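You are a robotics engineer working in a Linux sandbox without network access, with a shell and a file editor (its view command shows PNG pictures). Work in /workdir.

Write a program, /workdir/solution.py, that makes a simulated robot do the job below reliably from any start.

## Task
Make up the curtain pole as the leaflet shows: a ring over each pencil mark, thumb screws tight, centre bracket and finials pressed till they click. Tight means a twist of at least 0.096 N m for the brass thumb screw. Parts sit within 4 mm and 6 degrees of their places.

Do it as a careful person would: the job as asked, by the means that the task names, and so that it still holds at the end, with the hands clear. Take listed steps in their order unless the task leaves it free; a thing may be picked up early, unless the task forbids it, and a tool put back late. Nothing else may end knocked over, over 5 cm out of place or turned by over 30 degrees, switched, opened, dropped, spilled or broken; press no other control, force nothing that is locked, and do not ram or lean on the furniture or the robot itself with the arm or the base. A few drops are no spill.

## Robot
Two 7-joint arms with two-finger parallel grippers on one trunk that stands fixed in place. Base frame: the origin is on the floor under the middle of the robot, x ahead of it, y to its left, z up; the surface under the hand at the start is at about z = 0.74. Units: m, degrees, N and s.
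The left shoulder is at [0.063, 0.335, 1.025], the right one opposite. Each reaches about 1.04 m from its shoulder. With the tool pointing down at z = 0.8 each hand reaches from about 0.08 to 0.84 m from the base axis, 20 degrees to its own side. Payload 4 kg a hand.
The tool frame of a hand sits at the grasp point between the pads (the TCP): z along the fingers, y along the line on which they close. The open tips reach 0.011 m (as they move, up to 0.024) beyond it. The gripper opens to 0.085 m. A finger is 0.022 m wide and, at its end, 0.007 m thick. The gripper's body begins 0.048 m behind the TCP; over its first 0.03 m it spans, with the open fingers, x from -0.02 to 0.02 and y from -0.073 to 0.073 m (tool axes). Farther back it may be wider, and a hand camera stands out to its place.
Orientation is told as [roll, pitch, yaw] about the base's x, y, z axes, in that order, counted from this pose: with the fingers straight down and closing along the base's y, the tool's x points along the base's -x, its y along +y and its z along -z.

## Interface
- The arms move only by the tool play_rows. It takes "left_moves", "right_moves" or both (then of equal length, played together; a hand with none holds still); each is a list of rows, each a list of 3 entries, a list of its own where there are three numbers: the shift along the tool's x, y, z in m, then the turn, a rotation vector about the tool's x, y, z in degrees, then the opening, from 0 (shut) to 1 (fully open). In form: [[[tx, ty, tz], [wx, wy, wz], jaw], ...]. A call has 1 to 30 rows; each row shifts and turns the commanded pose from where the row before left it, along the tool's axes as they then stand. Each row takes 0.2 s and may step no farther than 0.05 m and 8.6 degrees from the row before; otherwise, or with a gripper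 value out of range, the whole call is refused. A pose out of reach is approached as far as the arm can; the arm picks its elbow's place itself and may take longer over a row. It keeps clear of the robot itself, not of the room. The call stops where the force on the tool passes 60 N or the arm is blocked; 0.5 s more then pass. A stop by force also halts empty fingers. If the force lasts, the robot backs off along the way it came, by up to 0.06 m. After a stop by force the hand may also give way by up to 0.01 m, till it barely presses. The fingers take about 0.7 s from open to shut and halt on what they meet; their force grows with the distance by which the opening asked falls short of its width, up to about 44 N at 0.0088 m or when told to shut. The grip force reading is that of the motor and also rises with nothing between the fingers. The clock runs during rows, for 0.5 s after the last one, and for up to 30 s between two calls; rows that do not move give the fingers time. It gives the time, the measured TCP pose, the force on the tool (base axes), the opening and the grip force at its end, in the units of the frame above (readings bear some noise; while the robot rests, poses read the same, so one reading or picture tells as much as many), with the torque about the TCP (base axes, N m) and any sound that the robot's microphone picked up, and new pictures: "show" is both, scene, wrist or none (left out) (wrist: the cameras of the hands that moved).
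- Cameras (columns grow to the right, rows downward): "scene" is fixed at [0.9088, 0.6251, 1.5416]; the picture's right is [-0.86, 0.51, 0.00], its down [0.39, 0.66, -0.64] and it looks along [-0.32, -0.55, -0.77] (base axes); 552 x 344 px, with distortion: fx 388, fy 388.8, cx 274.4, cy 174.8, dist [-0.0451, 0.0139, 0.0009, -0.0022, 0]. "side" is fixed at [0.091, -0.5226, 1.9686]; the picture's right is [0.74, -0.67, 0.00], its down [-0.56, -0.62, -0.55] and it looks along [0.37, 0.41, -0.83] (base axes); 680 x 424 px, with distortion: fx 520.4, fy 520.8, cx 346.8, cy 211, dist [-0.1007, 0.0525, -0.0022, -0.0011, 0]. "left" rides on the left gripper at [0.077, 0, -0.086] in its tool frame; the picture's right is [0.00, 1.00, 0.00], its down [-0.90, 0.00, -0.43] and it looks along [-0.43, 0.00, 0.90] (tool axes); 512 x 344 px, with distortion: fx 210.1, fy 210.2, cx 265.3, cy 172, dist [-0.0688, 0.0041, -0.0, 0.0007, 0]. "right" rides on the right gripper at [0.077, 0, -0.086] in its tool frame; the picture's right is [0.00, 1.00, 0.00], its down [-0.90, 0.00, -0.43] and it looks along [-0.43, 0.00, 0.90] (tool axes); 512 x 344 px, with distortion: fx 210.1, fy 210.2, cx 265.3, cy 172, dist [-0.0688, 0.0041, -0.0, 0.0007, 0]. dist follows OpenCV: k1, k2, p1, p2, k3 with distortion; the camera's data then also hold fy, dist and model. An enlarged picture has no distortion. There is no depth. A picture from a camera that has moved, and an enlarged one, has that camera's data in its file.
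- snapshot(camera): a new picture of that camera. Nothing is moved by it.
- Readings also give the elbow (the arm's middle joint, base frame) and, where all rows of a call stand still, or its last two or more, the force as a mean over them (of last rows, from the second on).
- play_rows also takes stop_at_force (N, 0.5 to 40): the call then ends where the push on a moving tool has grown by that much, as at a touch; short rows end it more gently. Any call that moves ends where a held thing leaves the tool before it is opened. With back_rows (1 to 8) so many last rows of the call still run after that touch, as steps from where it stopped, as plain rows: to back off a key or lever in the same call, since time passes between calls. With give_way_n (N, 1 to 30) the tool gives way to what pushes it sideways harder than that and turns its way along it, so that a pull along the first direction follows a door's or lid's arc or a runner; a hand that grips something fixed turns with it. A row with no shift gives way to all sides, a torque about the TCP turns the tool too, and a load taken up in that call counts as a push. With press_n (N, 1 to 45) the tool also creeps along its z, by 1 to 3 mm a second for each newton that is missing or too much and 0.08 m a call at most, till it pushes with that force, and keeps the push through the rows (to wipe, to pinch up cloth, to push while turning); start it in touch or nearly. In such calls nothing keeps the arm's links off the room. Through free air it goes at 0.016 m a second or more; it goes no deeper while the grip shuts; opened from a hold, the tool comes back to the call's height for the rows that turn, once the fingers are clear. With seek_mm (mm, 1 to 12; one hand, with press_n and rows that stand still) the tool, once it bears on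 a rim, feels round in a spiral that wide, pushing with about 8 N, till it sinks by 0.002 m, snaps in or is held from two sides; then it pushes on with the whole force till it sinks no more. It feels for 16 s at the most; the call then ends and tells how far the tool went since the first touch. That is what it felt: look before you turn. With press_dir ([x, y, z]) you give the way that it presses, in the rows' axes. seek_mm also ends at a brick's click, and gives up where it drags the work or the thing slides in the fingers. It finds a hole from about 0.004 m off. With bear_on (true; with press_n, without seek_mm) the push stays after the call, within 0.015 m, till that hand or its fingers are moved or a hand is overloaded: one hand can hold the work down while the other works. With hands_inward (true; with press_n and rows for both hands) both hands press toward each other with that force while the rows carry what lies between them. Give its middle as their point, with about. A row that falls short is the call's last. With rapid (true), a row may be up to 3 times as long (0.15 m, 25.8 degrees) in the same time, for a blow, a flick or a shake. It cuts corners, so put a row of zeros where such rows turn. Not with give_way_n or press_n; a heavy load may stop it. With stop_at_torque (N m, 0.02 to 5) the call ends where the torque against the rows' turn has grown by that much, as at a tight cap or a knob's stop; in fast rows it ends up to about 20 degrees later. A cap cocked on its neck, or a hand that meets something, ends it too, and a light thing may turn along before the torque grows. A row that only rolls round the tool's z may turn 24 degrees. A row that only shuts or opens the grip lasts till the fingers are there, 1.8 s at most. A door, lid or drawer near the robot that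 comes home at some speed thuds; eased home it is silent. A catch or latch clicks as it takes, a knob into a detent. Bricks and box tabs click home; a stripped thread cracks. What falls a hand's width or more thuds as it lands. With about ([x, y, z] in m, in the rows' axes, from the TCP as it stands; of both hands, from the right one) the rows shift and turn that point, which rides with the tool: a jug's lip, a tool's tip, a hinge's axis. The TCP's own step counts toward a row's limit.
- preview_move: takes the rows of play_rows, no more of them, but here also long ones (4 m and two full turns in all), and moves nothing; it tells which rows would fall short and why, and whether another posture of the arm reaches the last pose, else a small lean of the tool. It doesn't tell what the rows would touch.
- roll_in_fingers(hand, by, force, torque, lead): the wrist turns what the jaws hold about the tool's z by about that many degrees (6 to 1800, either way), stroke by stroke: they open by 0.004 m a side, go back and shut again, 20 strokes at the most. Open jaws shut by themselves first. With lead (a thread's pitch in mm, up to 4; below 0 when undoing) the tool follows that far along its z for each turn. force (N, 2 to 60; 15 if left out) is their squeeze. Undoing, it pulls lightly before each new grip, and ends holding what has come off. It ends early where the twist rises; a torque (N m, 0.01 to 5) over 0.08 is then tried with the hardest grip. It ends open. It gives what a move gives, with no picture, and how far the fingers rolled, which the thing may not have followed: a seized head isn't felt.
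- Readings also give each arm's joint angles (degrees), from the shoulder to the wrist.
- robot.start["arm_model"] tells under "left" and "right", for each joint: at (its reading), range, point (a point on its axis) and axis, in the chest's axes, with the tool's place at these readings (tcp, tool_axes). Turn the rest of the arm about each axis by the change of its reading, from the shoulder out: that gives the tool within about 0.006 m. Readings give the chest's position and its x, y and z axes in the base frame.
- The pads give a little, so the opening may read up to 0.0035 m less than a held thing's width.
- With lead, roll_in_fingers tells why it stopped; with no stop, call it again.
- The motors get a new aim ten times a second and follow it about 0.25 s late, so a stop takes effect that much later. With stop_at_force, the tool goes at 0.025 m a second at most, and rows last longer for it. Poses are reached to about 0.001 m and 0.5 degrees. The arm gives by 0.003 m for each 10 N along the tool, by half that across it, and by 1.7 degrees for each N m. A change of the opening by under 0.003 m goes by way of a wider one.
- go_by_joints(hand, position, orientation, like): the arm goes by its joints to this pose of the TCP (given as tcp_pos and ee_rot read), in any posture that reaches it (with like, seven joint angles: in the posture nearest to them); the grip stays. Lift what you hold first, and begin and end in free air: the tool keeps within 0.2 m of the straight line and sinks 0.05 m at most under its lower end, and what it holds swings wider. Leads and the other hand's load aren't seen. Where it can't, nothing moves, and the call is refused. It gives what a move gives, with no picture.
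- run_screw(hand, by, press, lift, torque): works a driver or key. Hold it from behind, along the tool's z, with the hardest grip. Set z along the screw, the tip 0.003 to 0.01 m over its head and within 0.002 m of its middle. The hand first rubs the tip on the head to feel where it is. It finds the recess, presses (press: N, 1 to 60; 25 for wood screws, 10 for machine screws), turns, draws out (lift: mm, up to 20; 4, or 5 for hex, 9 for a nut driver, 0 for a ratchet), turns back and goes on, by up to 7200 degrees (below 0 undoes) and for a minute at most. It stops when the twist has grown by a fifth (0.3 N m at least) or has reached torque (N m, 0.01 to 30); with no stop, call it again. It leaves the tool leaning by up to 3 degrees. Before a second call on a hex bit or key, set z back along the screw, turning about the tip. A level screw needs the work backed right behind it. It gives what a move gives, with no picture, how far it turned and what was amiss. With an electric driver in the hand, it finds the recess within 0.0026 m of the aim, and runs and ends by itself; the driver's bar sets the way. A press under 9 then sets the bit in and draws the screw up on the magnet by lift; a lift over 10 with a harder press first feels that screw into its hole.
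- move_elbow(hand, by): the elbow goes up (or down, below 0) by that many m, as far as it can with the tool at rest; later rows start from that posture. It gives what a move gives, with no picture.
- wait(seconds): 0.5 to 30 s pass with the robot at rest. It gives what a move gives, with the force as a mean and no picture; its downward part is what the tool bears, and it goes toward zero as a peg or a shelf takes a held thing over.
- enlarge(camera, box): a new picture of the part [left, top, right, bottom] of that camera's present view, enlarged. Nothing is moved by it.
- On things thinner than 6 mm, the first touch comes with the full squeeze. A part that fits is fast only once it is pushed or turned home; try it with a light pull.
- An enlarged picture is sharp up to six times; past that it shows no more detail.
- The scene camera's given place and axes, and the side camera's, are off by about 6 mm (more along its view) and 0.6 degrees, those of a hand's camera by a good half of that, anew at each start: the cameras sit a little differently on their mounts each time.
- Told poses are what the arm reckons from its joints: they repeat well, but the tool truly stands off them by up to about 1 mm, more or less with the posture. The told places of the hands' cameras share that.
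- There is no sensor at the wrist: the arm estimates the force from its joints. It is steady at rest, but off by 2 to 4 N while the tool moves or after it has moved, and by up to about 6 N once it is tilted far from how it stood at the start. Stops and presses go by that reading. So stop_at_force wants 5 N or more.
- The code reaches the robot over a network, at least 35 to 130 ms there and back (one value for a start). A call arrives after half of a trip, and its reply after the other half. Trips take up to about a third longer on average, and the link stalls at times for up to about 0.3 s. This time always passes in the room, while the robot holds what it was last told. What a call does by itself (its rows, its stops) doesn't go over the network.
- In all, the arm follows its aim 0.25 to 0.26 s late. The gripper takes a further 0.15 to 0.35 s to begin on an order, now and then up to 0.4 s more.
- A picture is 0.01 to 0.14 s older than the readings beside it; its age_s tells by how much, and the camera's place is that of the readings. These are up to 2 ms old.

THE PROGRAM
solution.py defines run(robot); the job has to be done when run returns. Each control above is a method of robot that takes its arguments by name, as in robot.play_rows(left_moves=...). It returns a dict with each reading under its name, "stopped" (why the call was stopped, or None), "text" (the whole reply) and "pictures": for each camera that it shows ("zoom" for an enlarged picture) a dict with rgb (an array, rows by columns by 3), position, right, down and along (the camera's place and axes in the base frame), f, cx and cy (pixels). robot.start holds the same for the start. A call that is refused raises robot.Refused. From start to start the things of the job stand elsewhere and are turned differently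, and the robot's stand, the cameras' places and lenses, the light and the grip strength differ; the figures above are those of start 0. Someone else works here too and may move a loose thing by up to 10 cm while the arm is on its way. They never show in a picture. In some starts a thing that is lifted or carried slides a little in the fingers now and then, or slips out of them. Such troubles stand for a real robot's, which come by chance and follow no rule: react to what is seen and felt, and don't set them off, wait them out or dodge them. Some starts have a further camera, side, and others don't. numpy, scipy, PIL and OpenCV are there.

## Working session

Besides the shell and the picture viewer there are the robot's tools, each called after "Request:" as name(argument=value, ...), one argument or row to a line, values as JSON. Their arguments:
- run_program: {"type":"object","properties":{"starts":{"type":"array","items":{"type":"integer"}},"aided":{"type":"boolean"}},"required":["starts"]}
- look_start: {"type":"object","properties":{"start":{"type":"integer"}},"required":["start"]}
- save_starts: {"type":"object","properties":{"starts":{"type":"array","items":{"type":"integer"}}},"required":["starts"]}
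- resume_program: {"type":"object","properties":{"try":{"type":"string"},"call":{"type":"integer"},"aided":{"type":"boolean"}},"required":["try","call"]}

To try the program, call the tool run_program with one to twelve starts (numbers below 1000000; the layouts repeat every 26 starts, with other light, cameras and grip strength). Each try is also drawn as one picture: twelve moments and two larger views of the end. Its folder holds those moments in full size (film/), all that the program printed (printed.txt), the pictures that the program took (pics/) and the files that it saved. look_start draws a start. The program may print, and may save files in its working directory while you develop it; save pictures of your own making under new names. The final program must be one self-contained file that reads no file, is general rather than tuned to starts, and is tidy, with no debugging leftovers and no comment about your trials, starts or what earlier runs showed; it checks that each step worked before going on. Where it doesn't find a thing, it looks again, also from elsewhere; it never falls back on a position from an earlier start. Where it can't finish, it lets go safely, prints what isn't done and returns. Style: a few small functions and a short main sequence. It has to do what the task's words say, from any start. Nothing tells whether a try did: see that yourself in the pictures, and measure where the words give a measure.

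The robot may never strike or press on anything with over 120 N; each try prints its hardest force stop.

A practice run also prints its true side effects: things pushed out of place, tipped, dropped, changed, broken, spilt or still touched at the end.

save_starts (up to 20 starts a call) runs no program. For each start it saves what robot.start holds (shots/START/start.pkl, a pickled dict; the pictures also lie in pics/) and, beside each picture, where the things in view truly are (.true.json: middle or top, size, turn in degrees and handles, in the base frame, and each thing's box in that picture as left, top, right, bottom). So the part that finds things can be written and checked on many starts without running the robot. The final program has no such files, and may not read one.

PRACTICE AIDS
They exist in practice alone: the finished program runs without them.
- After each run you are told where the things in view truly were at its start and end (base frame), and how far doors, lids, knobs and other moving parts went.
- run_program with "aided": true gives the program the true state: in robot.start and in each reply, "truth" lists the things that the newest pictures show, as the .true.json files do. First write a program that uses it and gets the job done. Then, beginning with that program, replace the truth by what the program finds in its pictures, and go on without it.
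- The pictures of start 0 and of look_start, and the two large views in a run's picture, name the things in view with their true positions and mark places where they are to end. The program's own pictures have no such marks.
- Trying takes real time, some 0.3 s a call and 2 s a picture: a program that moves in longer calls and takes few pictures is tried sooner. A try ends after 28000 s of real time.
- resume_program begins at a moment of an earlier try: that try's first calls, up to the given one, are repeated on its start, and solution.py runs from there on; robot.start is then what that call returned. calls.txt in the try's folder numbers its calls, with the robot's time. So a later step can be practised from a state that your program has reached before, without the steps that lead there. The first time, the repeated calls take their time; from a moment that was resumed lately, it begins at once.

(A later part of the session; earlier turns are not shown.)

```bash
cd /workdir/dev; cat a_geom.py b_kin.py c_shape.py d_see.py
```

```text
import collections
import contextlib
import copy
import functools
import itertools
import operator

import cv2
import numpy as np
from scipy import ndimage
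from scipy.spatial import ConvexHull
from scipy.spatial.distance import cdist
from scipy.spatial.transform import Rotation

# ---------------------------------------------------------------- poses (4 x 4 matrices, metres and degrees)

X, Y, Z = np.eye(3)
TOOL_DOWN = np.diag([-1.0, 1.0, -1.0])
inv, first = np.linalg.inv, operator.itemgetter(0)


def unit(v):
    return v / np.maximum(np.linalg.norm(v, axis=-1, keepdims=True), 1e-12)


def pose(p=(0, 0, 0), R=np.eye(3)):
    T = np.eye(4)
    T[:3, :3], T[:3, 3] = R, p
    return T


def shift(x=0.0, y=0.0, z=0.0):
    return pose((x, y, z))


def turn(axis, degrees):
    return pose(R=Rotation.from_rotvec(np.asarray(axis) * degrees, degrees=True).as_matrix())


def twist(v):
    """Pose from a shift (m) and a rotation vector (rad)."""
    return pose(v[:3], Rotation.from_rotvec(v[3:]).as_matrix())


def apply(T, points):
    return np.asarray(points) @ T[:3, :3].T + T[:3, 3]


def standing(x, y, z, yaw=0.0):
    return shift(x, y, z) @ turn(Z, yaw)


def yaw_of(T):
    return np.degrees(np.arctan2(T[1, 0], T[0, 0]))


def rotvec(R):
    return Rotation.from_matrix(R[:3, :3]).as_rotvec(degrees=True)


def apart(A, B):
    """Distance and angle between two poses."""
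    return np.linalg.norm(A[:3, 3] - B[:3, 3]), np.linalg.norm(rotvec(inv(A) @ B))


def angle(u, v):
    return np.degrees(np.arccos(np.clip(unit(u) @ unit(v), -1, 1)))


def between(A, B, s):
    """The pose a share s of the straight way from A to B."""
    R = A[:3, :3] @ Rotation.from_rotvec(s * rotvec(inv(A) @ B), degrees=True).as_matrix()
    return pose(A[:3, 3] + s * (B[:3, 3] - A[:3, 3]), R)


def leaning(heading, lean):
    """Tool orientation: camera uppermost, fingers leaning from straight down toward a heading."""
    return turn(Z, heading) @ turn(Y, -lean) @ turn(X, 180)


# ---------------------------------------------------------------- arm kinematics

UPPER_ARM, FOREARM, WRIST_TO_TCP = 0.4207, 0.3143, 0.3095
JOINT_LOW = np.array([-175, -126, -175, 2, -175, -117, -175.0])
JOINT_HIGH = np.array([175, 126, 175, 145, 175, 117, 175.0])
JOINT_SIGNS = {"left": np.array([-1, 1, 1, 1, 1, 1, 1]), "right": np.array([1, 1, -1, 1, -1, 1, -1])}
SHOULDERS = {"left": np.array([0.06, 0.33, 1.025]), "right": np.array([0.06, -0.33, 1.025])}
OUTWARD = {"left": 1, "right": -1}
SWIVELS = np.arange(-40.0, 81.0, 10.0)


def _spin(axis, a):
    R = np.zeros(a.shape + (3, 3))
    i, j = (axis + 1) % 3, (axis + 2) % 3
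    R[..., axis, axis] = 1
    R[..., i, i] = R[..., j, j] = np.cos(a)
    R[..., j, i], R[..., i, j] = np.sin(a), -np.sin(a)
    return R


def forward(side, joints):
    """Elbows, wrists and tool poses for an array of joint angles."""
    a = np.radians(joints) * JOINT_SIGNS[side]
    R = _spin(2, a[..., 0]) @ _spin(1, a[..., 1])
    elbow = SHOULDERS[side] + UPPER_ARM * R[..., 2]
    R = R @ _spin(2, a[..., 2]) @ _spin(1, a[..., 3])
    wrist = elbow + FOREARM * R[..., 2]
    R = R @ _spin(2, a[..., 4]) @ _spin(1, a[..., 5]) @ _spin(2, a[..., 6] + np.pi)
    T = np.zeros(R.shape[:-2] + (4, 4))
    T[..., :3, :3], T[..., :3, 3], T[..., 3, 3] = R, wrist + WRIST_TO_TCP * R[..., 2], 1
    return elbow, wrist, T


def postures(side, T):
    """Joint angles that reach T, for each swivel of the elbow and either bend of the wrist, and their strain."""
    wrist = T[:3, 3] - WRIST_TO_TCP * T[:3, 2] - SHOULDERS[side]
    d = np.linalg.norm(wrist)
    line = wrist / d
    along = min((UPPER_ARM ** 2 - FOREARM ** 2 + d * d) / (2 * d), UPPER_ARM - 1e-6)
    up = unit(Z - line * line[2])
    out = OUTWARD[side] * np.cross(up, line)
    s = np.radians(SWIVELS)[:, None]
    elbow = along * line + np.sqrt(UPPER_ARM ** 2 - along ** 2) * (np.cos(s) * up + np.sin(s) * out)
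    a1, a2 = np.arctan2(elbow[:, 1], elbow[:, 0]), np.arccos(elbow[:, 2] / UPPER_ARM)
    R = _spin(2, a1) @ _spin(1, a2)
    fore = np.einsum("nji,nj->ni", R, unit(wrist - elbow))
    a3, a4 = np.arctan2(fore[:, 1], fore[:, 0]), np.arccos(np.clip(fore[:, 2], -1, 1))
    M = np.swapaxes(R @ _spin(2, a3) @ _spin(1, a4), 1, 2) @ T[:3, :3] @ np.diag([-1.0, -1, 1])
    a5, a6 = np.arctan2(M[:, 1, 2], M[:, 0, 2]), np.arccos(np.clip(M[:, 2, 2], -1, 1))
    a7 = np.arctan2(M[:, 2, 1], -M[:, 2, 0])
    a = np.vstack([np.c_[a1, a2, a3, a4, a5, a6, a7], np.c_[a1, a2, a3, a4, a5 + np.pi, -a6, a7 + np.pi]])
    joints = (np.degrees(a) * JOINT_SIGNS[side] + 180) % 360 - 180
    margin = np.minimum(joints - JOINT_LOW, JOINT_HIGH - joints)
    strain = (np.clip(1 - margin / [40, 25, 40, 35, 50, 25, 60], 0, None) ** 2).sum(1) * 3
    strain += (np.tile(SWIVELS - 15, 2) / 60) ** 2 + (np.clip(np.abs(joints[:, 2]) - 50, 0, None) / 60) ** 2
    to_spare = UPPER_ARM + FOREARM - d
    strain += 4 * np.clip(1 - joints[:, 5] / 25, 0, 1.2) ** 2 + 6 * max(1 - to_spare / 0.04, 0) ** 2
    strain[(margin < [5, 5, 5, 8, 8, 5, 12]).any(1) | (to_spare < 0.004)] = np.inf
    return joints, strain


def strain_at(side, T):
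    return postures(side, T)[1].min()


# ---------------------------------------------------------------- shapes
# A solid is a cloud of points that stands for its convex hull.

def box(centre, size, round_off=0.0):
    """Box, given in mm."""
    corners = np.array(list(itertools.product((-0.5, 0.5), repeat=3))) * (np.array(size) - 2 * round_off)
    if round_off:
        corners = (corners[:, None] + ball((0, 0, 0), round_off, 150) * 1000).reshape(-1, 3)
    return (corners + centre) / 1000


def ball(centre, radius, count=1500):
    k = np.arange(count) + 0.5
    z, a = 1 - 2 * k / count, k * np.pi * (3 - np.sqrt(5))
    return (np.c_[np.sqrt(1 - z * z) * np.cos(a), np.sqrt(1 - z * z) * np.sin(a), z] * radius + centre) / 1000


def lathe(centre, axis, *profile):
    """Solid of revolution about a coordinate axis, from (place along the axis, radius) pairs in mm."""
    a = np.linspace(0, 2 * np.pi, 64, endpoint=False)[:, None]
    rim = np.cos(a) * np.roll(axis, 1) + np.sin(a) * np.roll(axis, 2)
    return (np.vstack([at * axis + radius * rim for at, radius in profile]) + centre) / 1000


def bar(start, end, radius, width):
    """A flat link of the gripper: round-ended in the y-z plane, of this width along x (metres)."""
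    a = np.linspace(0, 2 * np.pi, 8, endpoint=False)
    rim = np.c_[np.cos(a), np.sin(a)] * radius
    flat = np.vstack([start + rim, end + rim])
    return np.vstack([np.c_[np.full(len(flat), x), flat] for x in (-width / 2, width / 2)])


def tip_reach(gap):
    """How far the finger tips reach beyond the TCP at this opening."""
    return np.sqrt(0.0575 ** 2 - (gap / 2 - 0.0055) ** 2) - 0.033


def finger_links(gap):
    """(start, end, radius, width) of the links of the finger on the +y side."""
    y, tip = gap / 2, tip_reach(gap)
    knuckle = np.array([y + 0.0257, tip - 0.051])
    swing = 0.8 * (1 - gap / 0.085)
    crank = np.array([0.0306 + 0.0317 * np.cos(swing - 0.12), -0.0835 + 0.0317 * np.sin(swing - 0.12)])
    return [(np.array([y + 0.0037, tip - 0.0035]), np.array([y + 0.0037, tip - 0.034]), 0.0037, 0.022),
            (np.array([y + 0.009, tip - 0.013]), np.array([y + 0.009, tip - 0.043]), 0.005, 0.018),
            (np.array([y + 0.008, tip - 0.044]), knuckle, 0.007, 0.028),
            (np.array([y + 0.008, tip - 0.045]), np.array([0.0132, -0.0775]), 0.007, 0.039),
            (knuckle, crank, 0.007, 0.028),
            (crank, np.array([0.0306, -0.0835]), 0.008, 0.028)]


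def hand_solids(gap):
    links = [bar(*link) for link in finger_links(gap)]
    pad = box((0, 500 * gap + 3.5, 1000 * tip_reach(gap) - 18.75), (22, 7, 37.5))
    fingers = [pad] + links[1:]
    return fingers + [s * (1, -1, 1) for s in fingers] + [box((0, 0, -100), (62, 80, 72))]


@functools.lru_cache(None)
def hand_balls(gap):
    """The gripper, its camera and the wrist as balls (x, y, z, radius) in the tool frame."""
    balls = [(x, gap / 2 + 0.0035, tip_reach(gap), 0.0) for x in (-0.011, 0.011)]
    for start, end, radius, width in finger_links(gap):
        along = np.linspace(start, end, int(np.linalg.norm(end - start) / (1.6 * radius)) + 2)
        across = np.linspace(radius - width / 2, width / 2 - radius, max(2, int(width / (1.7 * radius))))
        balls += [(x, y, z, radius) for x in across for y, z in along]
    balls += [(x, -y, z, r) for x, y, z, r in balls]
    balls += [(x, y, -0.082, 0.02) for x in (-0.012, 0.012) for y in (-0.02, 0.02)]
    balls += [(0, 0, z, 0.046) for z in np.arange(-0.115, -0.32, -0.03)]
    balls += [(0.083, y, -0.098, 0.024) for y in (-0.008, 0.008)] + [(0.05, 0, -0.115, 0.02)]
    balls += [(0.056, y, -0.17, 0.026) for y in (-0.025, 0.025)]
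    return np.array(balls)


# ---------------------------------------------------------------- fitting outlines to pictures

DARK, WARM = np.array([2.2, 0, -1.6]), np.array([-1.0, 0, 1.0])   # how log colour changes on leaving a part


class Picture:
    """An undistorted picture of a hand camera, with the hand's own outline as a blind region."""

    def __init__(self, data, arm):
        self.rgb = data["rgb"].astype(np.float32)
        self.f, self.centre = data["f"], np.array([data["cx"], data["cy"]])
        self.size = np.array(self.rgb.shape[1::-1])
        self.arm, self.tool = arm, arm.pose
        self.blind = np.zeros(self.rgb.shape[:2], np.uint8)
        self.paint(hand_solids(arm.gap), self.tool, 0.001, self.blind)
        self.paint(hand_solids(arm.other.gap), arm.other.pose, 0.003, self.blind)

    @property
    def view(self):
        """Takes base coordinates to the camera's."""
        return inv(self.tool @ self.arm.camera)

    def pixels(self, seen):
        return self.centre + self.f * seen[..., :2] / np.maximum(seen[..., 2:], 0.005)

    def paint(self, solids, T, margin=0.0, onto=None):
        mask = np.zeros_like(self.blind) if onto is None else onto
        for solid in solids:
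            seen = apply(self.view @ T, solid)
            if seen[:, 2].max() > 0.01:
                hull = cv2.convexHull(np.clip(self.pixels(seen), -20000, 20000).astype(np.float32))
                hull = np.round(hull * 8).astype(np.int32)
                cv2.fillConvexPoly(mask, hull, 1, shift=3)
                grow = int(2 * margin * self.f / max(seen[:, 2].mean(), 0.05))
                if grow:
                    cv2.polylines(mask, [hull], True, 1, grow, shift=3)
        return mask

    def surround(self, thing):
        """Note what else may hide a thing, and where something as dark as it is lies behind it."""
        others = [t for t in self.arm.cell.things if t is not thing]
        self.screens, self.murk = boxes_of(others), np.zeros_like(self.blind)
        for other in others:
            self.paint(other.kind.dark, other.pose, onto=self.murk)

    def hidden(self, points):
        """Which points (base frame) lie behind other things."""
        frames, halves = self.screens
        eye = inv(self.view)[:3, 3]
        rays = (points - eye - 0.001 * unit(points - eye)) @ np.swapaxes(frames[:, :3, :3], 1, 2) + 1e-12
        start = (frames[:, :3, :3] @ eye + frames[:, :3, 3])[:, None]
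        enter, leave = np.sort([(s * halves[:, None] - start) / rays for s in (-1, 1)], axis=0)
        return (np.maximum(enter.max(2), 0) < np.minimum(leave.min(2), 1)).any(0)

    def inside(self, uv, border=2):
        return ((uv > border) & (uv < self.size - 1 - border)).all(-1)

    def under(self, mask, uv):
        u, v = np.moveaxis(np.clip(np.round(uv), 0, self.size - 1).astype(int), -1, 0)
        return mask[v, u] > 0

    def colours(self, uv, image=None):
        uv = uv.astype(np.float32)
        return cv2.remap(self.rgb if image is None else image, uv[..., 0], uv[..., 1], cv2.INTER_LINEAR,
                         borderMode=cv2.BORDER_REPLICATE)


def hull_outline(picture, solid, M, spacing):
    """Points of a solid on its outline in the picture, and the outward normals there; M takes it to the camera."""
    uv = picture.pixels(apply(M, solid))
    ring = cv2.convexHull(uv.astype(np.float32), returnPoints=False)[:, 0]
    ring = np.append(ring, ring[0])
    steps = np.diff(uv[ring], axis=0)
    run = np.r_[0, np.cumsum(np.linalg.norm(steps, axis=1))]
    at = np.arange(spacing / 2, run[-1], max(spacing, run[-1] / 1500))
    edge = np.searchsorted(run, at) - 1
    share = ((at - run[edge]) / np.diff(run)[edge])[:, None]
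    return (1 - share) * solid[ring[edge]] + share * solid[ring[edge + 1]], unit(steps[edge, ::-1] * (1, -1))


def outline(picture, layers, T, spacing=4.0):
    """The visible outline of a model at T: model points, their normals in the picture, and colour cues."""
    M = picture.view @ T
    found = [(np.zeros((0, 3)), np.zeros((0, 2)), np.zeros((0, 3)))]
    for cue, solids, hiders in layers:
        mask = picture.paint(solids + hiders, T) | picture.blind | picture.murk * (cue is DARK)
        for solid in solids:
            if apply(M, solid)[:, 2].min() < 0.02:
                continue
            points, normals = hull_outline(picture, solid, M, spacing)
            uv = picture.pixels(apply(M, points))
            keep = picture.inside(uv, 4) & ~picture.under(mask, uv + 2.5 * normals)
            keep &= ~picture.under(picture.blind, uv - 2 * normals)
            found.append((points[keep], normals[keep], np.tile(cue, (keep.sum(), 1))))
    return [np.vstack(column) for column in zip(*found)]


def find_edges(picture, uv, normals, cues, reach):
    """Offset along each normal of the best edge within reach (pixels), and whether it is a clear one."""
    steps = np.arange(-np.ceil(reach) - 4, np.ceil(reach) + 4.1, 0.5)
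    line = uv[:, None] + steps[None, :, None] * normals[:, None]
    sideways = normals[:, None, ::-1] * (1, -1)
    profile = sum(picture.colours(line + k * sideways) for k in (-1.2, 0, 1.2)) / 3
    level = np.einsum("nsc,nc->ns", np.log(profile + 10), cues)
    rise = ndimage.gaussian_filter1d(level, 1.0, axis=1)
    rise = rise[:, 11:-5] - rise[:, 5:-11]
    best = 8 + (np.minimum(rise, 0.5 + 0.2 * rise) * np.exp(-0.5 * (steps[8:-8] / reach) ** 2)).argmax(1)
    rows = np.arange(len(uv))[:, None]
    window = profile[rows, best[:, None] + np.arange(-6, 7)]
    within, beyond = window[:, :3].mean(1), window[:, -3:].mean(1)
    change = beyond - within
    share = np.einsum("nsc,nc->ns", window[:, 2:-2] - within[:, None], change)
    share = np.clip(share / (np.sum(change ** 2, axis=1, keepdims=True) + 1e-6), 0, 1)
    offset = steps[best] + 2.25 - 0.5 * share.sum(1)
    return offset, rise[rows[:, 0], best - 8] > 0.12


def match(picture, layers, T, reach):
    """Pairs of model points and the edge points seen for them within reach (metres), and how many were sought."""
    points, normals, cues = outline(picture, layers, T)
    shown = ~picture.hidden(apply(T, points))
    points, normals, cues = points[shown], normals[shown], cues[shown]
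    if not len(points):
        return points, normals, np.zeros((0, 2)), 0
    seen = apply(picture.view @ T, points)
    uv = picture.pixels(seen)
    offset, clear = find_edges(picture, uv, normals, cues, max(2.0, reach * picture.f / np.median(seen[:, 2])))
    return points[clear], normals[clear], (uv + offset[:, None] * normals)[clear], len(points)


def misfits(picture, M, points, normals, edges):
    """Distances of the edges from the outline, in metres at the thing."""
    seen = apply(M, points)
    return np.sum((picture.pixels(seen) - edges) * normals, axis=1) * seen[:, 2] / picture.f


def solve(residuals, x, spread, noise):
    """Robust Gauss-Newton steps on x, which is held to zero as firmly as its spread says."""
    for _ in range(4):
        r = residuals(x)
        J = np.column_stack([(residuals(x + 1e-5 * e) - r) / 1e-5 for e in np.eye(len(x))])
        w = 0.1 / (noise * (1 + (r / noise) ** 2)) ** 2
        x = x - np.linalg.solve(J.T * w @ J + np.diag(spread ** -2.0), J.T * w @ r + x / spread ** 2)
    return x


def narrowing(reach):
    return [r for r in (0.02, 0.012, 0.007, 0.004, 0.002) if r <= reach] + [0.001, 0.001]


def in_si(spread):
    return np.maximum(np.r_[np.array(spread[:3]) / 1000, np.radians(spread[3:])], 1e-7)


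def fit(pictures, thing, spread, reach, frame=None, slack=0.0006):
    """Move a thing's model until its outline lies on the edges. The spread (3 x mm, 3 x degrees) says how free it is
    in the given frame. Gives the pose, the share of the outline that agrees within the slack, and its number of points."""
    frame = thing.pose if frame is None else frame
    local = inv(frame) @ thing.pose
    for picture in pictures:
        picture.surround(thing)
    views = [p.view @ frame for p in pictures]
    grain = min(np.linalg.norm(apply(V @ local, thing.kind.middle)) / p.f for p, V in zip(pictures, views))
    x = np.zeros(6)

    def residuals(x):
        T = twist(x) @ local
        return np.concatenate([misfits(p, V @ T, *m[:3]) for p, V, m in zip(pictures, views, pairs)])

    for reach in narrowing(reach):
        pairs = [match(p, thing.kind.layers, frame @ twist(x) @ local, reach) for p in pictures]
        x = solve(residuals, x, in_si(spread), max(0.4 * reach, 0.7 * grain))
    sought = sum(m[3] for m in pairs)
    return frame @ twist(x) @ local, np.sum(np.abs(residuals(x)) < max(slack, 1.2 * grain)) / max(sought, 1), sought


def calibrate(cell, pictures):
    """Fit the batten and the mounts of both hand cameras together."""
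    batten, arms = cell.batten, list(cell.arms.values())
    start = batten.pose
    for picture in pictures:
        picture.surround(batten)
    spread = np.r_[in_si((10, 10, 0.5, 0.05, 0.05, 3)), np.tile(in_si((3, 3, 4, 0.4, 0.4, 0.4)), 2)]
    x = np.zeros(18)

    def residuals(x):
        batten.pose = start @ twist(x[:6])
        for arm, change in zip(arms, x[6:].reshape(2, 6)):
            arm.camera = CAMERA_AS_TOLD @ twist(change)
        return np.concatenate([misfits(p, p.view @ batten.pose, *m[:3]) for p, m in zip(pictures, pairs)] + [[]])

    pairs = []
    for reach in [0.012] + narrowing(0.012):
        residuals(x)
        pairs = [match(p, BATTEN.layers, batten.pose, reach) for p in pictures]
        x = solve(residuals, x, spread, max(0.4 * reach, 0.0005))
    return np.sum(np.abs(residuals(x)) < 0.001) / max(sum(m[3] for m in pairs), 1)
```

```bash
cd /workdir/dev; cat e_parts.py g_find.py k_main.py; ps aux | grep python | head
```

```text
# ---------------------------------------------------------------- the parts
# Frames: brackets, rings and poles have y along the pole; screws and finials stand on their origin, z up;
# the batten has its origin on the table under its middle and x away from the robot. Sizes are in mm.

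TABLE = 0.74
PLATE_TOP, POLE_AXIS, BLOCK_TOP = 0.024, 0.090, 0.106
MARKS = (0.064, 0.108, 0.152)
RING_RADIUS, RING_WIRE, POLE_RADIUS = 0.0187, 0.0024, 0.008


class Kind:
    """What a sort of thing looks like (layers of cue, solids, solids that only hide) and the room it takes."""

    def __init__(self, name, layers, room):
        self.name, self.layers, self.spare, self.perches = name, layers, [], []
        self.room = np.array(room, float) / 1000
        self.solids = [solid for _, solids, _ in layers for solid in solids]
        self.body = self.solids + [solid for _, _, hiders in layers for solid in hiders]
        self.dark = [solid for cue, solids, _ in layers for solid in solids if cue is DARK]
        self.balls = np.vstack([self._fill(*b) for b in self.room])
        self.corners = np.vstack([box(*b) for b in room])
        self.middle = (self.corners.min(0) + self.corners.max(0)) / 2

    @staticmethod
    def _fill(centre, size):
        radius = min(size.min() / 2, 0.008)
        spans = [np.linspace(radius - s / 2, s / 2 - radius, int(np.ceil(s / radius / 2))) for s in size]
        return [np.r_[centre + p, radius] for p in itertools.product(*spans)]


def hoop(pieces=20):
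    a = np.linspace(0, 2 * np.pi, pieces + 1)
    beads = [ball(1000 * RING_RADIUS * np.array([np.sin(t), 0, np.cos(t)]), 1000 * RING_WIRE, 60) for t in a]
    return [np.vstack(pair) for pair in zip(beads, beads[1:])]


ENDS = (1, -1)
PLATES = [box((0, 0, 23), (48, 52, 2))] + [box((0, 212 * e, 23), (52, 76, 2)) for e in ENDS]
SHOES = [box((0, 193 * e, 28), (45, 42, 8)) for e in ENDS]
LINES = [box((0, 1000 * y * e, 22), (68, 2, 0.2)) for y in MARKS for e in ENDS]
BATTEN = Kind("batten", [(DARK, PLATES + LINES, SHOES), (WARM, [box((0, 0, 11), (75, 500, 22), 1.5)], PLATES + SHOES)],
              [((0, 0, 12), (75, 500, 24)), ((0, 0, 30), (10, 20, 12)),
               ((0, 193, 28), (45, 42, 8)), ((0, -193, 28), (45, 42, 8))])
CENTRE = Kind("centre bracket",
              [(DARK, [box((0, 0, 67.7), (25, 72, 28.6), 3.2), box((0, 0, 35), (14, 14, 60), 0.7),
                       box((0, 0, 9), (25.4, 36, 18), 1)], []),
               (DARK, [lathe((0, 20 * e, 82), Z, (0, 3.1)) for e in ENDS], [])],
              [((0, 0, 67.7), (25, 72, 28.6)), ((0, 0, 35), (14, 14, 40)), ((0, 0, 9), (26, 36, 18))])
END = Kind("end bracket",
           [(DARK, [lathe((0, 0, 66), Y, (-6.9, 13.1), (-6.3, 13.7), (6.3, 13.7), (6.9, 13.1)),
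                    box((0, 0, 30), (13.7, 13.7, 56), 0.5),
                    np.vstack([box((0, 0, 2), (30, 24, 4)), box((0, 0, 2), (24, 30, 4))])], [])],
           [((0, 0, 66), (27, 14, 27)), ((0, 0, 30), (14, 14, 52)), ((0, 0, 2), (30, 30, 4))])
POLE = Kind("half pole",
            [(DARK, [lathe((0, 0, 0), Y, (0, 6.8), (1.2, 7.9), (200.5, 7.9), (201.5, 7))],
              [lathe((0, 0, 0), Y, (190, 4.7), (216, 4.7))])],
            [((0, 101, 0), (15, 202, 7)), ((0, 101, 0), (7, 202, 15)), ((0, 209, 0), (8, 14, 8))])
SCREW = Kind("thumb screw",
             [(WARM, [lathe((0, 0, 0), Z, (10, 9.9), (21.5, 9.9), (22, 9.4)), lathe((0, 0, 0), Z, (0, 2.9), (11, 2.9))], [])],
             [((0, 0, 16), (19, 19, 12)), ((0, 0, 5), (6, 6, 10))])
FINIAL = Kind("finial",
              [(WARM, [ball((0, 0, 33.5), 16.1), lathe((0, 0, 0), Z, (0, 11), (1, 12), (11.5, 12), (15.5, 8))], [])],
              [((0, 0, 33.5), (30, 30, 32)), ((0, 0, 9), (23, 23, 18))])
RING = Kind("ring", [(WARM, hoop(), [])],
            [((0, 0, 19), (28, 5, 5)), ((0, 0, -22), (28, 5, 11)), ((18, 0, 0), (7, 5, 36)), ((-18, 0, 0), (7, 5, 36))])
EYELET = Kind("eyelet", [(WARM, [lathe((0, 0, -24.5), Y, (-0.9, 3.5), (0.9, 3.5))], [])], [((0, 0, -24.5), (7, 2, 7))])
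RACK = Kind("ring rack", [(WARM, [box((0, 0, 3), (60.5, 211, 6)), box((0, 0, 19), (32, 210, 26))], [])],
            [((0, 0, 3), (60, 210, 6)), ((0, 0, 19), (32, 210, 26))])
CRADLE = Kind("pole cradle", [(WARM, [box((0, 0, 3), (88, 132, 6))] + [box((0, 58 * e, 12), (88, 16, 24)) for e in ENDS], [])],
              [((0, 0, 3), (95, 139, 6))] + [((0, 59 * e, 12), (95, 21, 24)) for e in ENDS])
BLOCK = Kind("screw block", [(WARM, [box((0, 0, 9), (40, 100, 18))], [])], [((0, 0, 9), (40, 100, 18))])
WORK = Kind("curtain pole", [(DARK, [], [])], [((0, 0, 72), (28, 72, 100)), ((0, 0, 78), (44, 420, 52))])


def resting(kind, *orientations):
    """Poses of a kind's middle, over a point of the table, when it rests in these orientations."""
    points = np.vstack(kind.solids) - kind.middle
    return [shift(z=-apply(R, points)[:, 2].min()) @ R for R in orientations]


UPRIGHT, END_FOR_END = np.eye(4), shift(y=0.2015) @ turn(Z, 180)
IN_CRADLE, IN_RACK, RACK_PITCH = 0.024, 0.041, 0.034
for _kind in (BATTEN, RACK, CRADLE, BLOCK):
    _kind.rests = resting(_kind, UPRIGHT)
CENTRE.rests = resting(CENTRE, UPRIGHT, turn(Y, 90), turn(X, 180))
END.rests = resting(END, UPRIGHT, turn(Y, 91), turn(X, 96.1))
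SCREW.rests = resting(SCREW, UPRIGHT, turn(Y, 90), turn(X, 180))
FINIAL.rests = resting(FINIAL, UPRIGHT, turn(Y, 83))
POLE.rests = resting(POLE, UPRIGHT)
POLE.perches = [shift(z=z) @ turn(X, tilt) for z, tilt in ((0.022, 8), (0.032, 16), (0.031, 0), (0.038, 4))]     # on other things
RING.rests = resting(RING, turn(X, 90))


def yaws(kind, rest, step):
    """The different ways in which a kind, resting so, can be turned on the table."""
    upright = abs(rest[2, 2]) > 0.99
    if upright and kind in (SCREW, FINIAL):
        return [0]
    return np.arange(0, 180 if upright and kind is not POLE else 360, step)


def slots_of(holder):
    """Where rings stand in the rack, or half poles lie in the cradle."""
    if holder.kind is RACK:
        return [holder.pose @ shift(0, RACK_PITCH * (k - 2.5), IN_RACK) for k in range(6)]
    return [holder.pose @ shift(0.026 * side, -0.101, IN_CRADLE) for side in ENDS]


class Thing:
    """A thing on the table, in a hand, or seated on the batten; `local` is its pose in that carrier's frame,
    `place` the pose on the batten for which it is meant."""

    def __init__(self, kind, T, rivals=()):
        self.kind, self.carrier, self.local, self.place = kind, None, T, None
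        self.rivals, self.doubtful, self.missing, self.fast = list(rivals), False, False, False

    @property
    def middle(self):
        return apply(self.pose, self.kind.middle)

    @property
    def pose(self):
        return self.local if self.carrier is None else self.carrier.pose @ self.local

    @pose.setter
    def pose(self, T):
        self.local = T if self.carrier is None else inv(self.carrier.pose) @ T

    def ride(self, carrier):
        T = self.pose
        self.carrier = carrier
        self.pose = T


def boxes_of(things, more=()):
    """The room these things take: for each box, the pose that takes base coordinates to its own, and its half size."""
    boxes = [(t.pose @ pose(centre), size) for t in things for centre, size in t.kind.room] + list(more)
    return np.reshape([inv(T) for T, _ in boxes], (-1, 4, 4)), np.reshape([size for _, size in boxes], (-1, 3)) / 2


# ---------------------------------------------------------------- finding things

ON_TABLE = (8, 8, 0.3, 0.1, 0.1, 8)
ANY_WAY = (6, 6, 6, 12, 12, 12)
IN_HAND = (1.5, 0.5, 1.5, 0.7, 1.5, 0.7)
SLID = (6, 0.5, 6, 1.5, 12, 1.5)
FEW = 20         # so many points of an outline are too few to judge by
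NEARBY = [shift(x=0.005 * e) for e in ENDS] + [shift(y=0.008 * k * e) for k in (1, 2, 3) for e in ENDS]


def accept(thing, T, agreement, count, least=0.5):
    """Where the pictures agree with a thing's model, its pose is brought up to date."""
    agrees = agreement > least and count > FEW
    if agrees:
        thing.pose = T
    return agrees


def see_standing(arm, thing, reach):
    """Look at a loose thing; gives False if it is seen not to be where it was believed."""
    spread = (5, 5, 1, 2, 2, 5) if thing.kind is RING else ON_TABLE
    picture = arm.look(apply(thing.pose, thing.kind.corners), 0.003 + reach)
    T, agreement, count = fit([picture], thing, spread, reach, pose(thing.middle))
    return accept(thing, T, agreement, count) or count <= FEW


def see_seam(picture, ring):
    """Turn a ring's model about its axis by the dark seam that crosses its wire opposite the eyelet.
    Gives whether the seam was seen; far from where it is expected, it has to show plainly."""
    eye = apply(inv(picture.view @ ring.pose), (0, 0, 0))
    a = np.arctan2(eye[0], eye[2]) + np.radians(np.arange(-62, 62.1, 0.5))
    out = np.c_[np.sin(a), 0 * a, np.cos(a)]
    side = unit(out * (out @ eye - RING_RADIUS)[:, None] + Y * eye[1])
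    across = np.cross(side, np.cross(Y, out))
    skin = np.stack([RING_RADIUS * out + RING_WIRE * unit(side + k * across) for k in np.linspace(-0.5, 0.5, 5)])
    uv = picture.pixels(apply(picture.view @ ring.pose, skin))
    level = np.log(picture.colours(uv)[..., :2].sum(2) + 10)
    dips = (ndimage.grey_closing(np.pad(level, ((0, 0), (9, 9)), "edge"), (1, 11))[:, 9:-9] - level)
    dip = np.median(dips * ~picture.under(picture.blind, uv), axis=0) * np.where(out[:, 2] > 0.9, 1, 0.4)
    log('    seam', round(np.degrees(a[dip.argmax()]), 1), round(float(dip.max()), 2))
    if dip.max() > 0.12:
        ring.pose = ring.pose @ turn(Y, np.degrees(a[dip.argmax()]))
    return dip.max() > 0.12


def see_load(arm):
    """Look at the thing in the fingers, allowing that it may have slid or swung about the line on which they close."""
    thing, frame = arm.load, arm.pose @ shift(z=0.012)
    near = box((0, 30, 0), (16, 60, 16)) if thing.kind is POLE else thing.kind.corners
    picture = arm.look(apply(thing.pose, near), 0.009)
    firm, slid = fit([picture], thing, IN_HAND, 0.004, frame), fit([picture], thing, SLID, 0.012, frame)
    seen = accept(thing, *(slid if slid[1] > firm[1] + 0.08 else firm))
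    if seen and thing.kind is RING:
        see_seam(picture, thing)
    return seen


def fits_from(pictures, thing, spread, frame, offsets, lead=0.04):
    """Fits that begin at the believed pose, which is given a lead, and at these offsets from it (in the frame);
    the best comes first."""
    believed, fits = thing.pose, []
    for offset in [UPRIGHT] + offsets:
        if not fits or fits[0][1] < 0.96:
            thing.pose = frame @ offset @ inv(frame) @ believed
            fits.append(fit(pictures, thing, spread, 0.004, frame @ offset))
    thing.pose = believed
    return sorted(fits, key=lambda f: -f[1] * min(f[2] / (0.7 * fits[0][2] + 1), 1) - lead * (f is fits[0]))


def check_batten(arm, y):
    """Look at the batten around this place along it. Its long edges agree anywhere, so the best fit must stand out."""
    batten = arm.cell.batten
    picture = arm.look(apply(batten.pose, box((0, 1000 * np.clip(y, -0.17, 0.17), 22), (75, 160, 0))), 0.007)
    fits = fits_from([picture], batten, (3, 3, 0.3, 0.03, 0.03, 0.6), batten.pose @ shift(y=y), NEARBY, 0.15)
    least = np.clip(fits[len(fits) // 2][1] + 0.2, 0.45, 0.7 if fits[0][2] > 6 * FEW else 0.6)
    expect(accept(batten, *fits[0], least), "the batten is not where it was")


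def batten_pictures(arm):
    """Close pictures of the batten from several sides."""
    cell, pictures = arm.cell, []
    middle = cell.batten.pose @ shift(0, 0.06 * arm.out, PLATE_TOP)
    for heading, lean, distance in ((0, 30, 0.22), (-50, 50, 0.24), (0, 65, 0.26), (45, 50, 0.24)):
        try:
            arm.travel(viewpoint(middle[:3, 3], yaw_of(middle) + heading * arm.out, lean, distance))
        except Trouble:
            continue
        pictures.append(arm.look(apply(middle, box((0, 0, 0), (60, 230, 0)))))
    return pictures


# ---------------------------------------------------------------- the job

TRIES = 10


def leaflet():
    """The steps of the job in their order: what each is called, and how it is done."""
    sides = list(zip(("left", "right"), ENDS))
    return ([("centre bracket", fit_centre_bracket)]
            + [(f"{side} half pole", fit_pole, end) for side, end in sides]
            + [(f"{side} thumb screw", fit_screw, end) for side, end in sides]
            + [(f"{side} ring {k + 1}", hang_ring, end, mark) for side, end in sides for k, mark in enumerate(MARKS)]
            + [(f"{side} end bracket", fit_end_bracket, end) for side, end in sides]
            + [(f"{side} finial", fit_finial, end) for side, end in sides])


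def done(cell, name, action, *arguments):
    """Carry out an action; gives whether it worked, and says why if it did not."""
    try:
        action(*arguments)
    except Exception as trouble:
        print(f"{name}: {trouble}")
        return False
    return True


def attempt(cell, name, step, *arguments):
    """Do a step; after a trouble, take stock anew and try again."""
    for tries in range(TRIES):
        cell.variety = 2.0 * max(tries - 1, 0)
        if (not tries or done(cell, name, recover, cell)) and done(cell, name, step, cell, *arguments):
            return True
    return False


def withdraw(cell):
    """Leave the hands empty and clear of the work."""
    for action in (back_off, put_away, Arm.park):
        for arm in cell.arms.values():
            done(cell, f"{arm.side} hand", action, arm)


def run(robot):
    cell = Cell(robot)
    checks = [(f"last check of the {name}", *step) for name, *step in leaflet()]
    steps = [("finding the parts", get_ready), ("making room", make_room)] + leaflet() + checks
    while steps and attempt(cell, *steps[0]):
        steps.pop(0)
    withdraw(cell)
    print("Not done: " + ", ".join(step[0] for step in steps[:len(leaflet())]) if steps else "The curtain pole is made up.")
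agent    13538  0.0  0.0   4320  2672 ?        S    11:37   0:00 grep python
```

```bash
cd /workdir/dev; cat f_arm.py
```

```text
# ---------------------------------------------------------------- the room and the arms

CAMERA_AS_TOLD = shift(0.0769, 0, -0.0861) @ turn(Y, -25.5) @ turn(Z, 90)
FULL_GAP = 0.085


class Trouble(Exception):
    """A step did not work out."""


def expect(condition, complaint):
    if not condition:
        raise Trouble(complaint)


def moved_balls(T, balls):
    """Balls carried by each of the poses T."""
    T = np.reshape(T, (-1, 4, 4))
    centres = np.einsum("nij,mj->nmi", T[:, :3, :3], balls[:, :3]) + T[:, None, :3, 3]
    return np.c_[centres.reshape(-1, 3), np.tile(balls[:, 3], len(T))]


def link_balls(side, joints):
    elbow, wrist, _ = forward(side, np.atleast_2d(joints))
    points = [SHOULDERS[side] + s * (elbow - SHOULDERS[side]) for s in np.linspace(0.4, 1, 5)]
    points = np.vstack(points + [elbow + s * (wrist - elbow) for s in np.linspace(0.2, 1, 5)])
    return np.c_[points, np.full(len(points), 0.058)]


def crowding(gaps):
    """A cost for passing this close to things; infinite where something would be touched."""
    return np.inf if gaps.min() < 0.0008 else np.sum((np.clip(0.01 - gaps, 0, None) / 0.005) ** 2)


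class Cell:
    """The robot and all that is known of the table."""

    def __init__(self, robot):
        self.robot, self.reply = robot, dict(robot.start)
        self.arms = {side: Arm(self, side) for side in OUTWARD}
        self.things, self.batten = [], None
        self.front, self.right, self.left = 0.45, -0.54, 0.44
        self.table, self.pressed = None, None
        self.chance, self.variety = np.random.default_rng(0), 0.0      # so that a try that failed is not just repeated

    def call(self, control, **arguments):
        """Any control but a camera; a click is put down to the part that was last pressed."""
        reply = getattr(self.robot, control)(**arguments)
        self.reply.update(reply)
        for arm in self.arms.values():
            arm.pose = arm.told_pose()
        if self.pressed and any(sound in reply.get("heard", "") for sound in ("snap", "click")):
            self.pressed.fast = True
        return reply

    def loose(self, kind):
        return [t for t in self.things if t.kind is kind and t.carrier is None]

    def seated(self, kind=None):
        return [t for t in self.things if t.carrier is self.batten and kind in (None, t.kind)]

    def on_table(self, x, y):
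        return cv2.pointPolygonTest(self.table, (float(x), float(y)), False) >= 0

    def keep_out(self):
        """The table, the space past its ends, and the space behind the work, where the leaflet stands."""
        boxes = [(shift(self.front + 0.48, 0, TABLE - 0.1), (1, 3, 0.1984)),
                 (shift(0.5, self.left + 0.572, 1), (3, 1, 3)), (shift(0.5, self.right - 0.58, 0.3), (3, 1, 1))]
        if self.batten is None:
            return boxes + [(shift(1, 0, TABLE), (1.1, 3, 0.24)), (shift(1.35, 0, 1), (1, 3, 1))]
        places = apply(inv(self.batten.pose), [t.pose[:3, 3] for t in self.things if t.carrier is None])
        rear = places[np.abs(places[:, 1]) < 0.38, 0].max() + 0.07
        return boxes + [(self.batten.pose @ shift(rear) @ turn(Y, 15) @ shift(0.15, 0, 0.18), (0.3, 0.7, 0.4))]

    def obstacles(self, ignore=(), more=()):
        things = [t for t in self.things if t not in ignore and not isinstance(t.carrier, Arm)]
        return boxes_of(things, self.keep_out() + list(more))


def gaps_to(obstacles, balls):
    """The least distance from the balls to each box."""
    frames, halves = obstacles
    gaps = np.full(len(frames), 1.0)
    low, high = balls[:, :3].min(0), balls[:, :3].max(0)
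    middle = np.abs(frames[:, :3, :3] @ ((low + high) / 2) + frames[:, :3, 3]) - halves
    near = (middle < np.abs(frames[:, :3, :3]) @ ((high - low) / 2) + 0.08).all(1)
    out = np.abs(balls[:, :3] @ np.swapaxes(frames[near, :3, :3], 1, 2) + frames[near, None, :3, 3]) - halves[near, None]
    distance = np.linalg.norm(np.maximum(out, 0), axis=2) + np.minimum(out.max(2), 0) - balls[:, 3]
    gaps[near] = distance.min(1)
    return gaps


def along_path(poses, step=0.015):
    """Poses on the straight lines through these, no farther apart than the step and 10 degrees."""
    path = [poses[0][None]]
    for A, B in zip(poses, poses[1:]):
        offset, rotation = B[:3, 3] - A[:3, 3], rotvec(A.T[:3, :3] @ B[:3, :3])
        shares = np.linspace(0, 1, int(max(np.linalg.norm(offset) / step, np.linalg.norm(rotation) / 10)) + 2)[1:, None]
        path.append(np.tile(A, (len(shares), 1, 1)))
        path[-1][:, :3, :3] = A[:3, :3] @ Rotation.from_rotvec(shares * rotation, degrees=True).as_matrix()
        path[-1][:, :3, 3] += shares * offset
    return np.vstack(path)


def over(T, height=0.99):
    """A pose above T and above all that stands on the table."""
    return shift(-0.02, 0, max(0.01, height - T[2, 3])) @ T


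class Arm:
    def __init__(self, cell, side):
        self.cell, self.side, self.out = cell, side, OUTWARD[side]
        self.camera, self.offsets = CAMERA_AS_TOLD, []
        self.aim = self.pose = self.told_pose()
        self.opening, self.grip, self.lane = FULL_GAP, None, []

    def read(self, name):
        return np.array(self.cell.reply[f"{self.side}_{name}"])

    def told_pose(self):
        return pose(self.read("tcp_pos"), Rotation.from_euler("xyz", self.read("ee_rot"), degrees=True).as_matrix() @ TOOL_DOWN)

    @property
    def gap(self):
        return float(self.read("finger_gap"))

    @property
    def other(self):
        return self.cell.arms["right" if self.side == "left" else "left"]

    @property
    def load(self):
        return next((t for t in self.cell.things if t.carrier is self), None)

    @property
    def rest(self):
        return shift(0.6, 0.38 * self.out, 1.04) @ leaning(0, 22)

    def balls(self):
        balls = hand_balls(self.gap)
        return np.vstack([balls, moved_balls(self.load.local, self.load.kind.balls)]) if self.load else balls

    # planning

    def strains(self, poses):
        """For each posture of the arm, its joint angles at these poses, and how hard it is to go through them so."""
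        joints, strain = map(np.array, zip(*[postures(self.side, T) for T in poses]))
        wrist_roll = np.abs(np.diff(joints[..., 4], axis=0)).max(0, initial=0)
        return joints.swapaxes(0, 1), strain.max(0) + np.minimum(wrist_roll / 90, 1.5) ** 2

    def roomy(self, poses, obstacles, near=None):
        """The strains and first joint angles of the postures in which the links stay clear at these poses; the
        easiest comes first, if need be with a liking for those near to given joint angles."""
        joints, strain = self.strains(poses)
        for k in np.argsort(strain if near is None else strain + np.abs(joints[:, 0] - near).max(1) / 100):
            if np.isfinite(strain[k]) and gaps_to(obstacles, link_balls(self.side, joints[k])).min() > 0.005:
                yield strain[k], joints[k, 0]

    def cost(self, poses, openings, obstacles):
        """How hard it is for the hand to pass through these poses in straight lines, with an opening for each leg."""
        balls = [moved_balls(along_path(poses[n:n + 2]), hand_balls(gap)) for n, gap in enumerate(openings)]
        cost = crowding(gaps_to(obstacles, np.vstack(balls)))
        return cost + next(self.roomy(poses, obstacles), [np.inf])[0] if np.isfinite(cost) else cost

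    def body(self, joints, balls):
        return np.vstack([link_balls(self.side, joints), moved_balls(forward(self.side, joints)[2], balls)])

    def swing_test(self, obstacles, ends, margin):
        """A test of the straight way between two sets of joint angles: the arm must keep the margin from everything,
        or at least stay as far off as it is at the ends of its whole route."""
        own, others = self.balls(), self.other.body(self.other.read("joint angles"), self.other.balls()[::3])

        def gaps(joints):
            balls = self.body(joints, own)
            big = balls[balls[:, 3] > 0.0075]
            return np.append(gaps_to(obstacles, balls), (cdist(big[:, :3], others[:, :3]) - big[:, 3:] - others[:, 3]).min())

        def clear(start, end):
            way = np.linspace(start, end, int(np.abs(end - start).max() / 3) + 3)
            return all((gaps(joints) > least).all() for joints in (way[len(way) // 2], way[1::5], way))

        least = np.minimum(margin, gaps(np.array(ends)) - 0.002)
        return clear

    def lifted(self, T, joints, clear):
        """Joint angles for T that are near to these and can be reached from them; failing that, the same."""
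        choices, strain = postures(self.side, T)
        best = np.argsort(strain + np.abs(choices - joints).max(1) / 10)[:3]
        return next((choices[k] for k in best if np.isfinite(strain[k]) and clear(joints, choices[k])), joints)

    def detours(self, start, end):
        """Joint angles halfway between two sets, with the hand lifted, and more and more scattered."""
        scatter = self.cell.chance.normal(size=(150, 7))
        vias = (start + end) / 2 + np.linspace(0, 1, 150)[:, None] * (scatter * (20, 15, 20, 20, 25, 25, 25) - (0, 25, 0, 0, 0, 0, 0))
        tips = forward(self.side, vias)[2][:, :3, 3]
        allowed = ((vias > JOINT_LOW + 12) & (vias < JOINT_HIGH - 12)).all(1) & (vias[:, 1] > 5)
        return vias[allowed & (tips[:, 0] > 0.4) & (tips[:, 2] > 0.95) & (tips[:, 2] < 1.25)]

    def chains(self, now, end, T, clear):
        """Ever wider ways between two sets of joint angles; a load is kept low if it can be, lest it fall far."""
        yield [now, end]
        for height in (0.91, 0.99) if self.load else (0.99,):
            up, down = self.lifted(over(self.pose, height), now, clear), self.lifted(over(T, height), end, clear)
            yield from ([now, *stops, end] for stops in ([down], [up], [up, down]))
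        yield from ([now, *stops, down, end] for via in self.detours(up, down) for stops in ([up, via], [via]))

    def route(self, poses, margin):
        """Joint angles along a clear way to the first of these poses."""
        obstacles, now = self.cell.obstacles(), self.read("joint angles")
        for _, end in itertools.islice(self.roomy(poses, obstacles, now), 4):
            clear = self.swing_test(obstacles, (now, end), margin)
            for chain in self.chains(now, end, poses[0], clear):
                if all(clear(a, b) for a, b in zip(chain, chain[1:])):
                    return chain
        return None

    def stays_near_line(self, start, end):
        """Whether the tool keeps near its straight line on the straight way between two sets of joint angles."""
        track = forward(self.side, np.linspace(start, end, 21))[2][:, :3, 3]
        return (np.linalg.norm(track - np.linspace(track[0], track[-1], 21), axis=1).max() < 0.12
                and track[:, 2].min() > track[[0, -1], 2].min() - 0.03 and np.abs(end - start).max() < 150)

    # moving

    def swing(self, T, joints):
        """Go by the joints; False if the robot will not."""
        orientation = Rotation.from_matrix(T[:3, :3] @ TOOL_DOWN).as_euler("xyz", degrees=True)
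        try:
            stopped = self.cell.call("go_by_joints", hand=self.side, position=T[:3, 3].tolist(),
                                     orientation=orientation.tolist(), like=joints.tolist())["stopped"]
        except self.cell.robot.Refused:
            return False
        self.aim = self.pose if stopped else T
        expect(not stopped, stopped)
        return True

    def follow(self, start, end, T):
        """Go the straight way between two sets of joint angles, to the pose T: in one swing if that can be done,
        else by halves, and the shortest pieces by rows."""
        middle = (start + end) / 2
        halfway = forward(self.side, middle)[2]
        if self.stays_near_line(start, end) and self.swing(T, end):
            return
        if np.abs(end - start).max() < 25:
            self.go(halfway, T)
        else:
            self.follow(start, middle, halfway)
            self.follow(middle, end, T)

    def travel(self, *poses):
        """Go through free air to the first pose, in a posture that suits the others too."""
        self.lane = []
        expect(np.isfinite(self.strains(poses)[1].min()), f"the {self.side} hand cannot reach there")
        chain = self.route(poses, 0.02)
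        if chain is None:
            self.move(over(self.pose), stop_at_force=15)
            chain = self.route(poses, 0.02) or self.route(poses, 0.008)
        expect(chain, f"the {self.side} arm has no clear way")
        for start, end in zip(chain, chain[1:]):
            if end is not start:
                self.follow(start, end, poses[0] if end is chain[-1] else forward(self.side, end)[2])

    def park(self):
        if apart(self.pose, self.rest)[0] > 0.02:
            self.travel(self.rest)

    def rows(self, poses, speed, spin):
        """Rows that take the aim through these poses; each makes up for the rounding of the one before."""
        rows = []
        for goal in poses:
            start = self.aim
            distance, degrees = apart(start, goal)
            count = int(max(distance / speed, degrees / spin) / 0.2) + 1
            for k in range(count):
                step = inv(self.aim) @ between(start, goal, (k + 1) / count)
                offset, rotation = step[:3, 3].round(4), rotvec(step).round(1)
                rows.append([offset.tolist(), rotation.tolist(), self.opening / FULL_GAP])
                self.aim = self.aim @ twist(np.r_[offset, np.radians(rotation)])
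        return rows

    def still(self, count=1):
        return [[[0, 0, 0], [0, 0, 0], self.opening / FULL_GAP]] * count

    def play(self, rows, **options):
        """Gives the reason if the rows were cut short; the robot then aims at where the hand is."""
        reply = self.cell.call("play_rows", **{f"{self.side}_moves": rows}, **options)
        stopped = reply["stopped"] or next((remark for remark in reply if "out of reach" in remark), None)
        if stopped:
            self.aim = self.pose
        return stopped

    def move(self, *poses, speed=0.12, spin=40, **options):
        """Straight lines through these poses; gives the reason if the move was stopped."""
        rows = self.rows(poses, speed, spin)
        for k in range(0, len(rows), 30):
            stopped = self.play(rows[k:k + 30], **options)
            if stopped:
                return stopped
        return None

    def go(self, *poses, **options):
        """A move through free air."""
        stopped = self.move(*poses, **options)
        distance, degrees = apart(self.pose, self.aim)
        if distance > 0.0018 or degrees > 0.9:
            self.aim = self.pose
        expect(not stopped and distance < 0.015, stopped or f"the {self.side} hand fell short")

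    def settle(self, T):
        """Go to T and trim the aim until the measured pose agrees."""
        if apart(self.pose, T)[0] > 0.002:
            self.go(T, speed=0.06)
        for _ in range(2):
            distance, degrees = apart(self.pose, T)
            if distance > 0.0008 or degrees > 0.7:
                self.trim(T)

    def trim(self, T):
        self.move(between(self.aim, self.aim @ inv(self.pose) @ T, 0.6))

    def open_to(self, opening):
        self.opening = float(np.clip(opening, 0, FULL_GAP))
        self.play(self.still())

    def push(self, direction, newtons, slack=0.005):
        """Push along a direction (batten axes) until the force has grown by so much, and ease off.
        The arm gives about 1 mm for each newton; the slack is the free way allowed for besides."""
        way = (slack + 0.001 * newtons) * self.cell.batten.pose[:3, :3] @ direction
        if not self.move(pose(way) @ self.pose, speed=0.015, stop_at_force=newtons):
            self.move(self.pose)

    def bear_down(self, newtons):
        self.play(self.still(8), press_n=newtons, press_dir=(-self.pose[2, :3]).tolist(), bear_on=True)
        self.aim = self.pose

    # looking

    def picture(self, frame):
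        """An enlarged picture. Its camera's place tells where the hand has come to rest since the last reading,
        but for a steady offset between the two."""
        data = self.cell.robot.enlarge(camera=self.side, box=[int(v) for v in frame])["pictures"]["zoom"]
        axes = Rotation.from_matrix(np.column_stack([data["right"], data["down"], data["along"]])).as_matrix()
        tool, told = pose(data["position"], axes) @ inv(CAMERA_AS_TOLD), self.told_pose()
        self.offsets.append(np.r_[told[:3, 3] - tool[:3, 3], np.radians(rotvec(told @ inv(tool)))])
        offset = twist(np.median(self.offsets, axis=0))
        self.pose = pose(tool[:3, 3] + offset[:3, 3], offset[:3, :3] @ tool[:3, :3])
        return Picture(data, self)

    def look(self, points, margin=0.01):
        """An enlarged picture that takes in these points (base frame)."""
        lens = self.cell.robot.start["pictures"][self.side]
        size = np.array(lens["rgb"].shape[1::-1])
        seen = apply(inv(self.pose @ self.camera), np.atleast_2d(points))
        seen[:, 2] = np.maximum(seen[:, 2], 0.03)
        ray = np.clip(np.vstack([(seen[:, :2] + m) / seen[:, 2:] for m in (-margin, margin)]), -1.5, 1.5)
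        uv = (lens["cx"], lens["cy"]) + lens["f"] * ray * (1 + lens["dist"][0] * np.sum(ray ** 2, 1, keepdims=True))
        uv = np.clip(uv, 0, size)
        span = size * max(1 / 6, (np.ptp(uv, axis=0) / size).max())
        corner = np.clip((uv.min(0) + uv.max(0) - span) / 2, 0, size - span)
        return self.picture(np.r_[corner, corner + span])


def viewpoint(target, heading, lean, distance):
    """The tool pose that puts the target in the middle of the hand camera's picture."""
    camera = pose(R=(leaning(heading, lean) @ CAMERA_AS_TOLD)[:3, :3])
    return pose(target) @ camera @ shift(z=-distance) @ inv(CAMERA_AS_TOLD)
```

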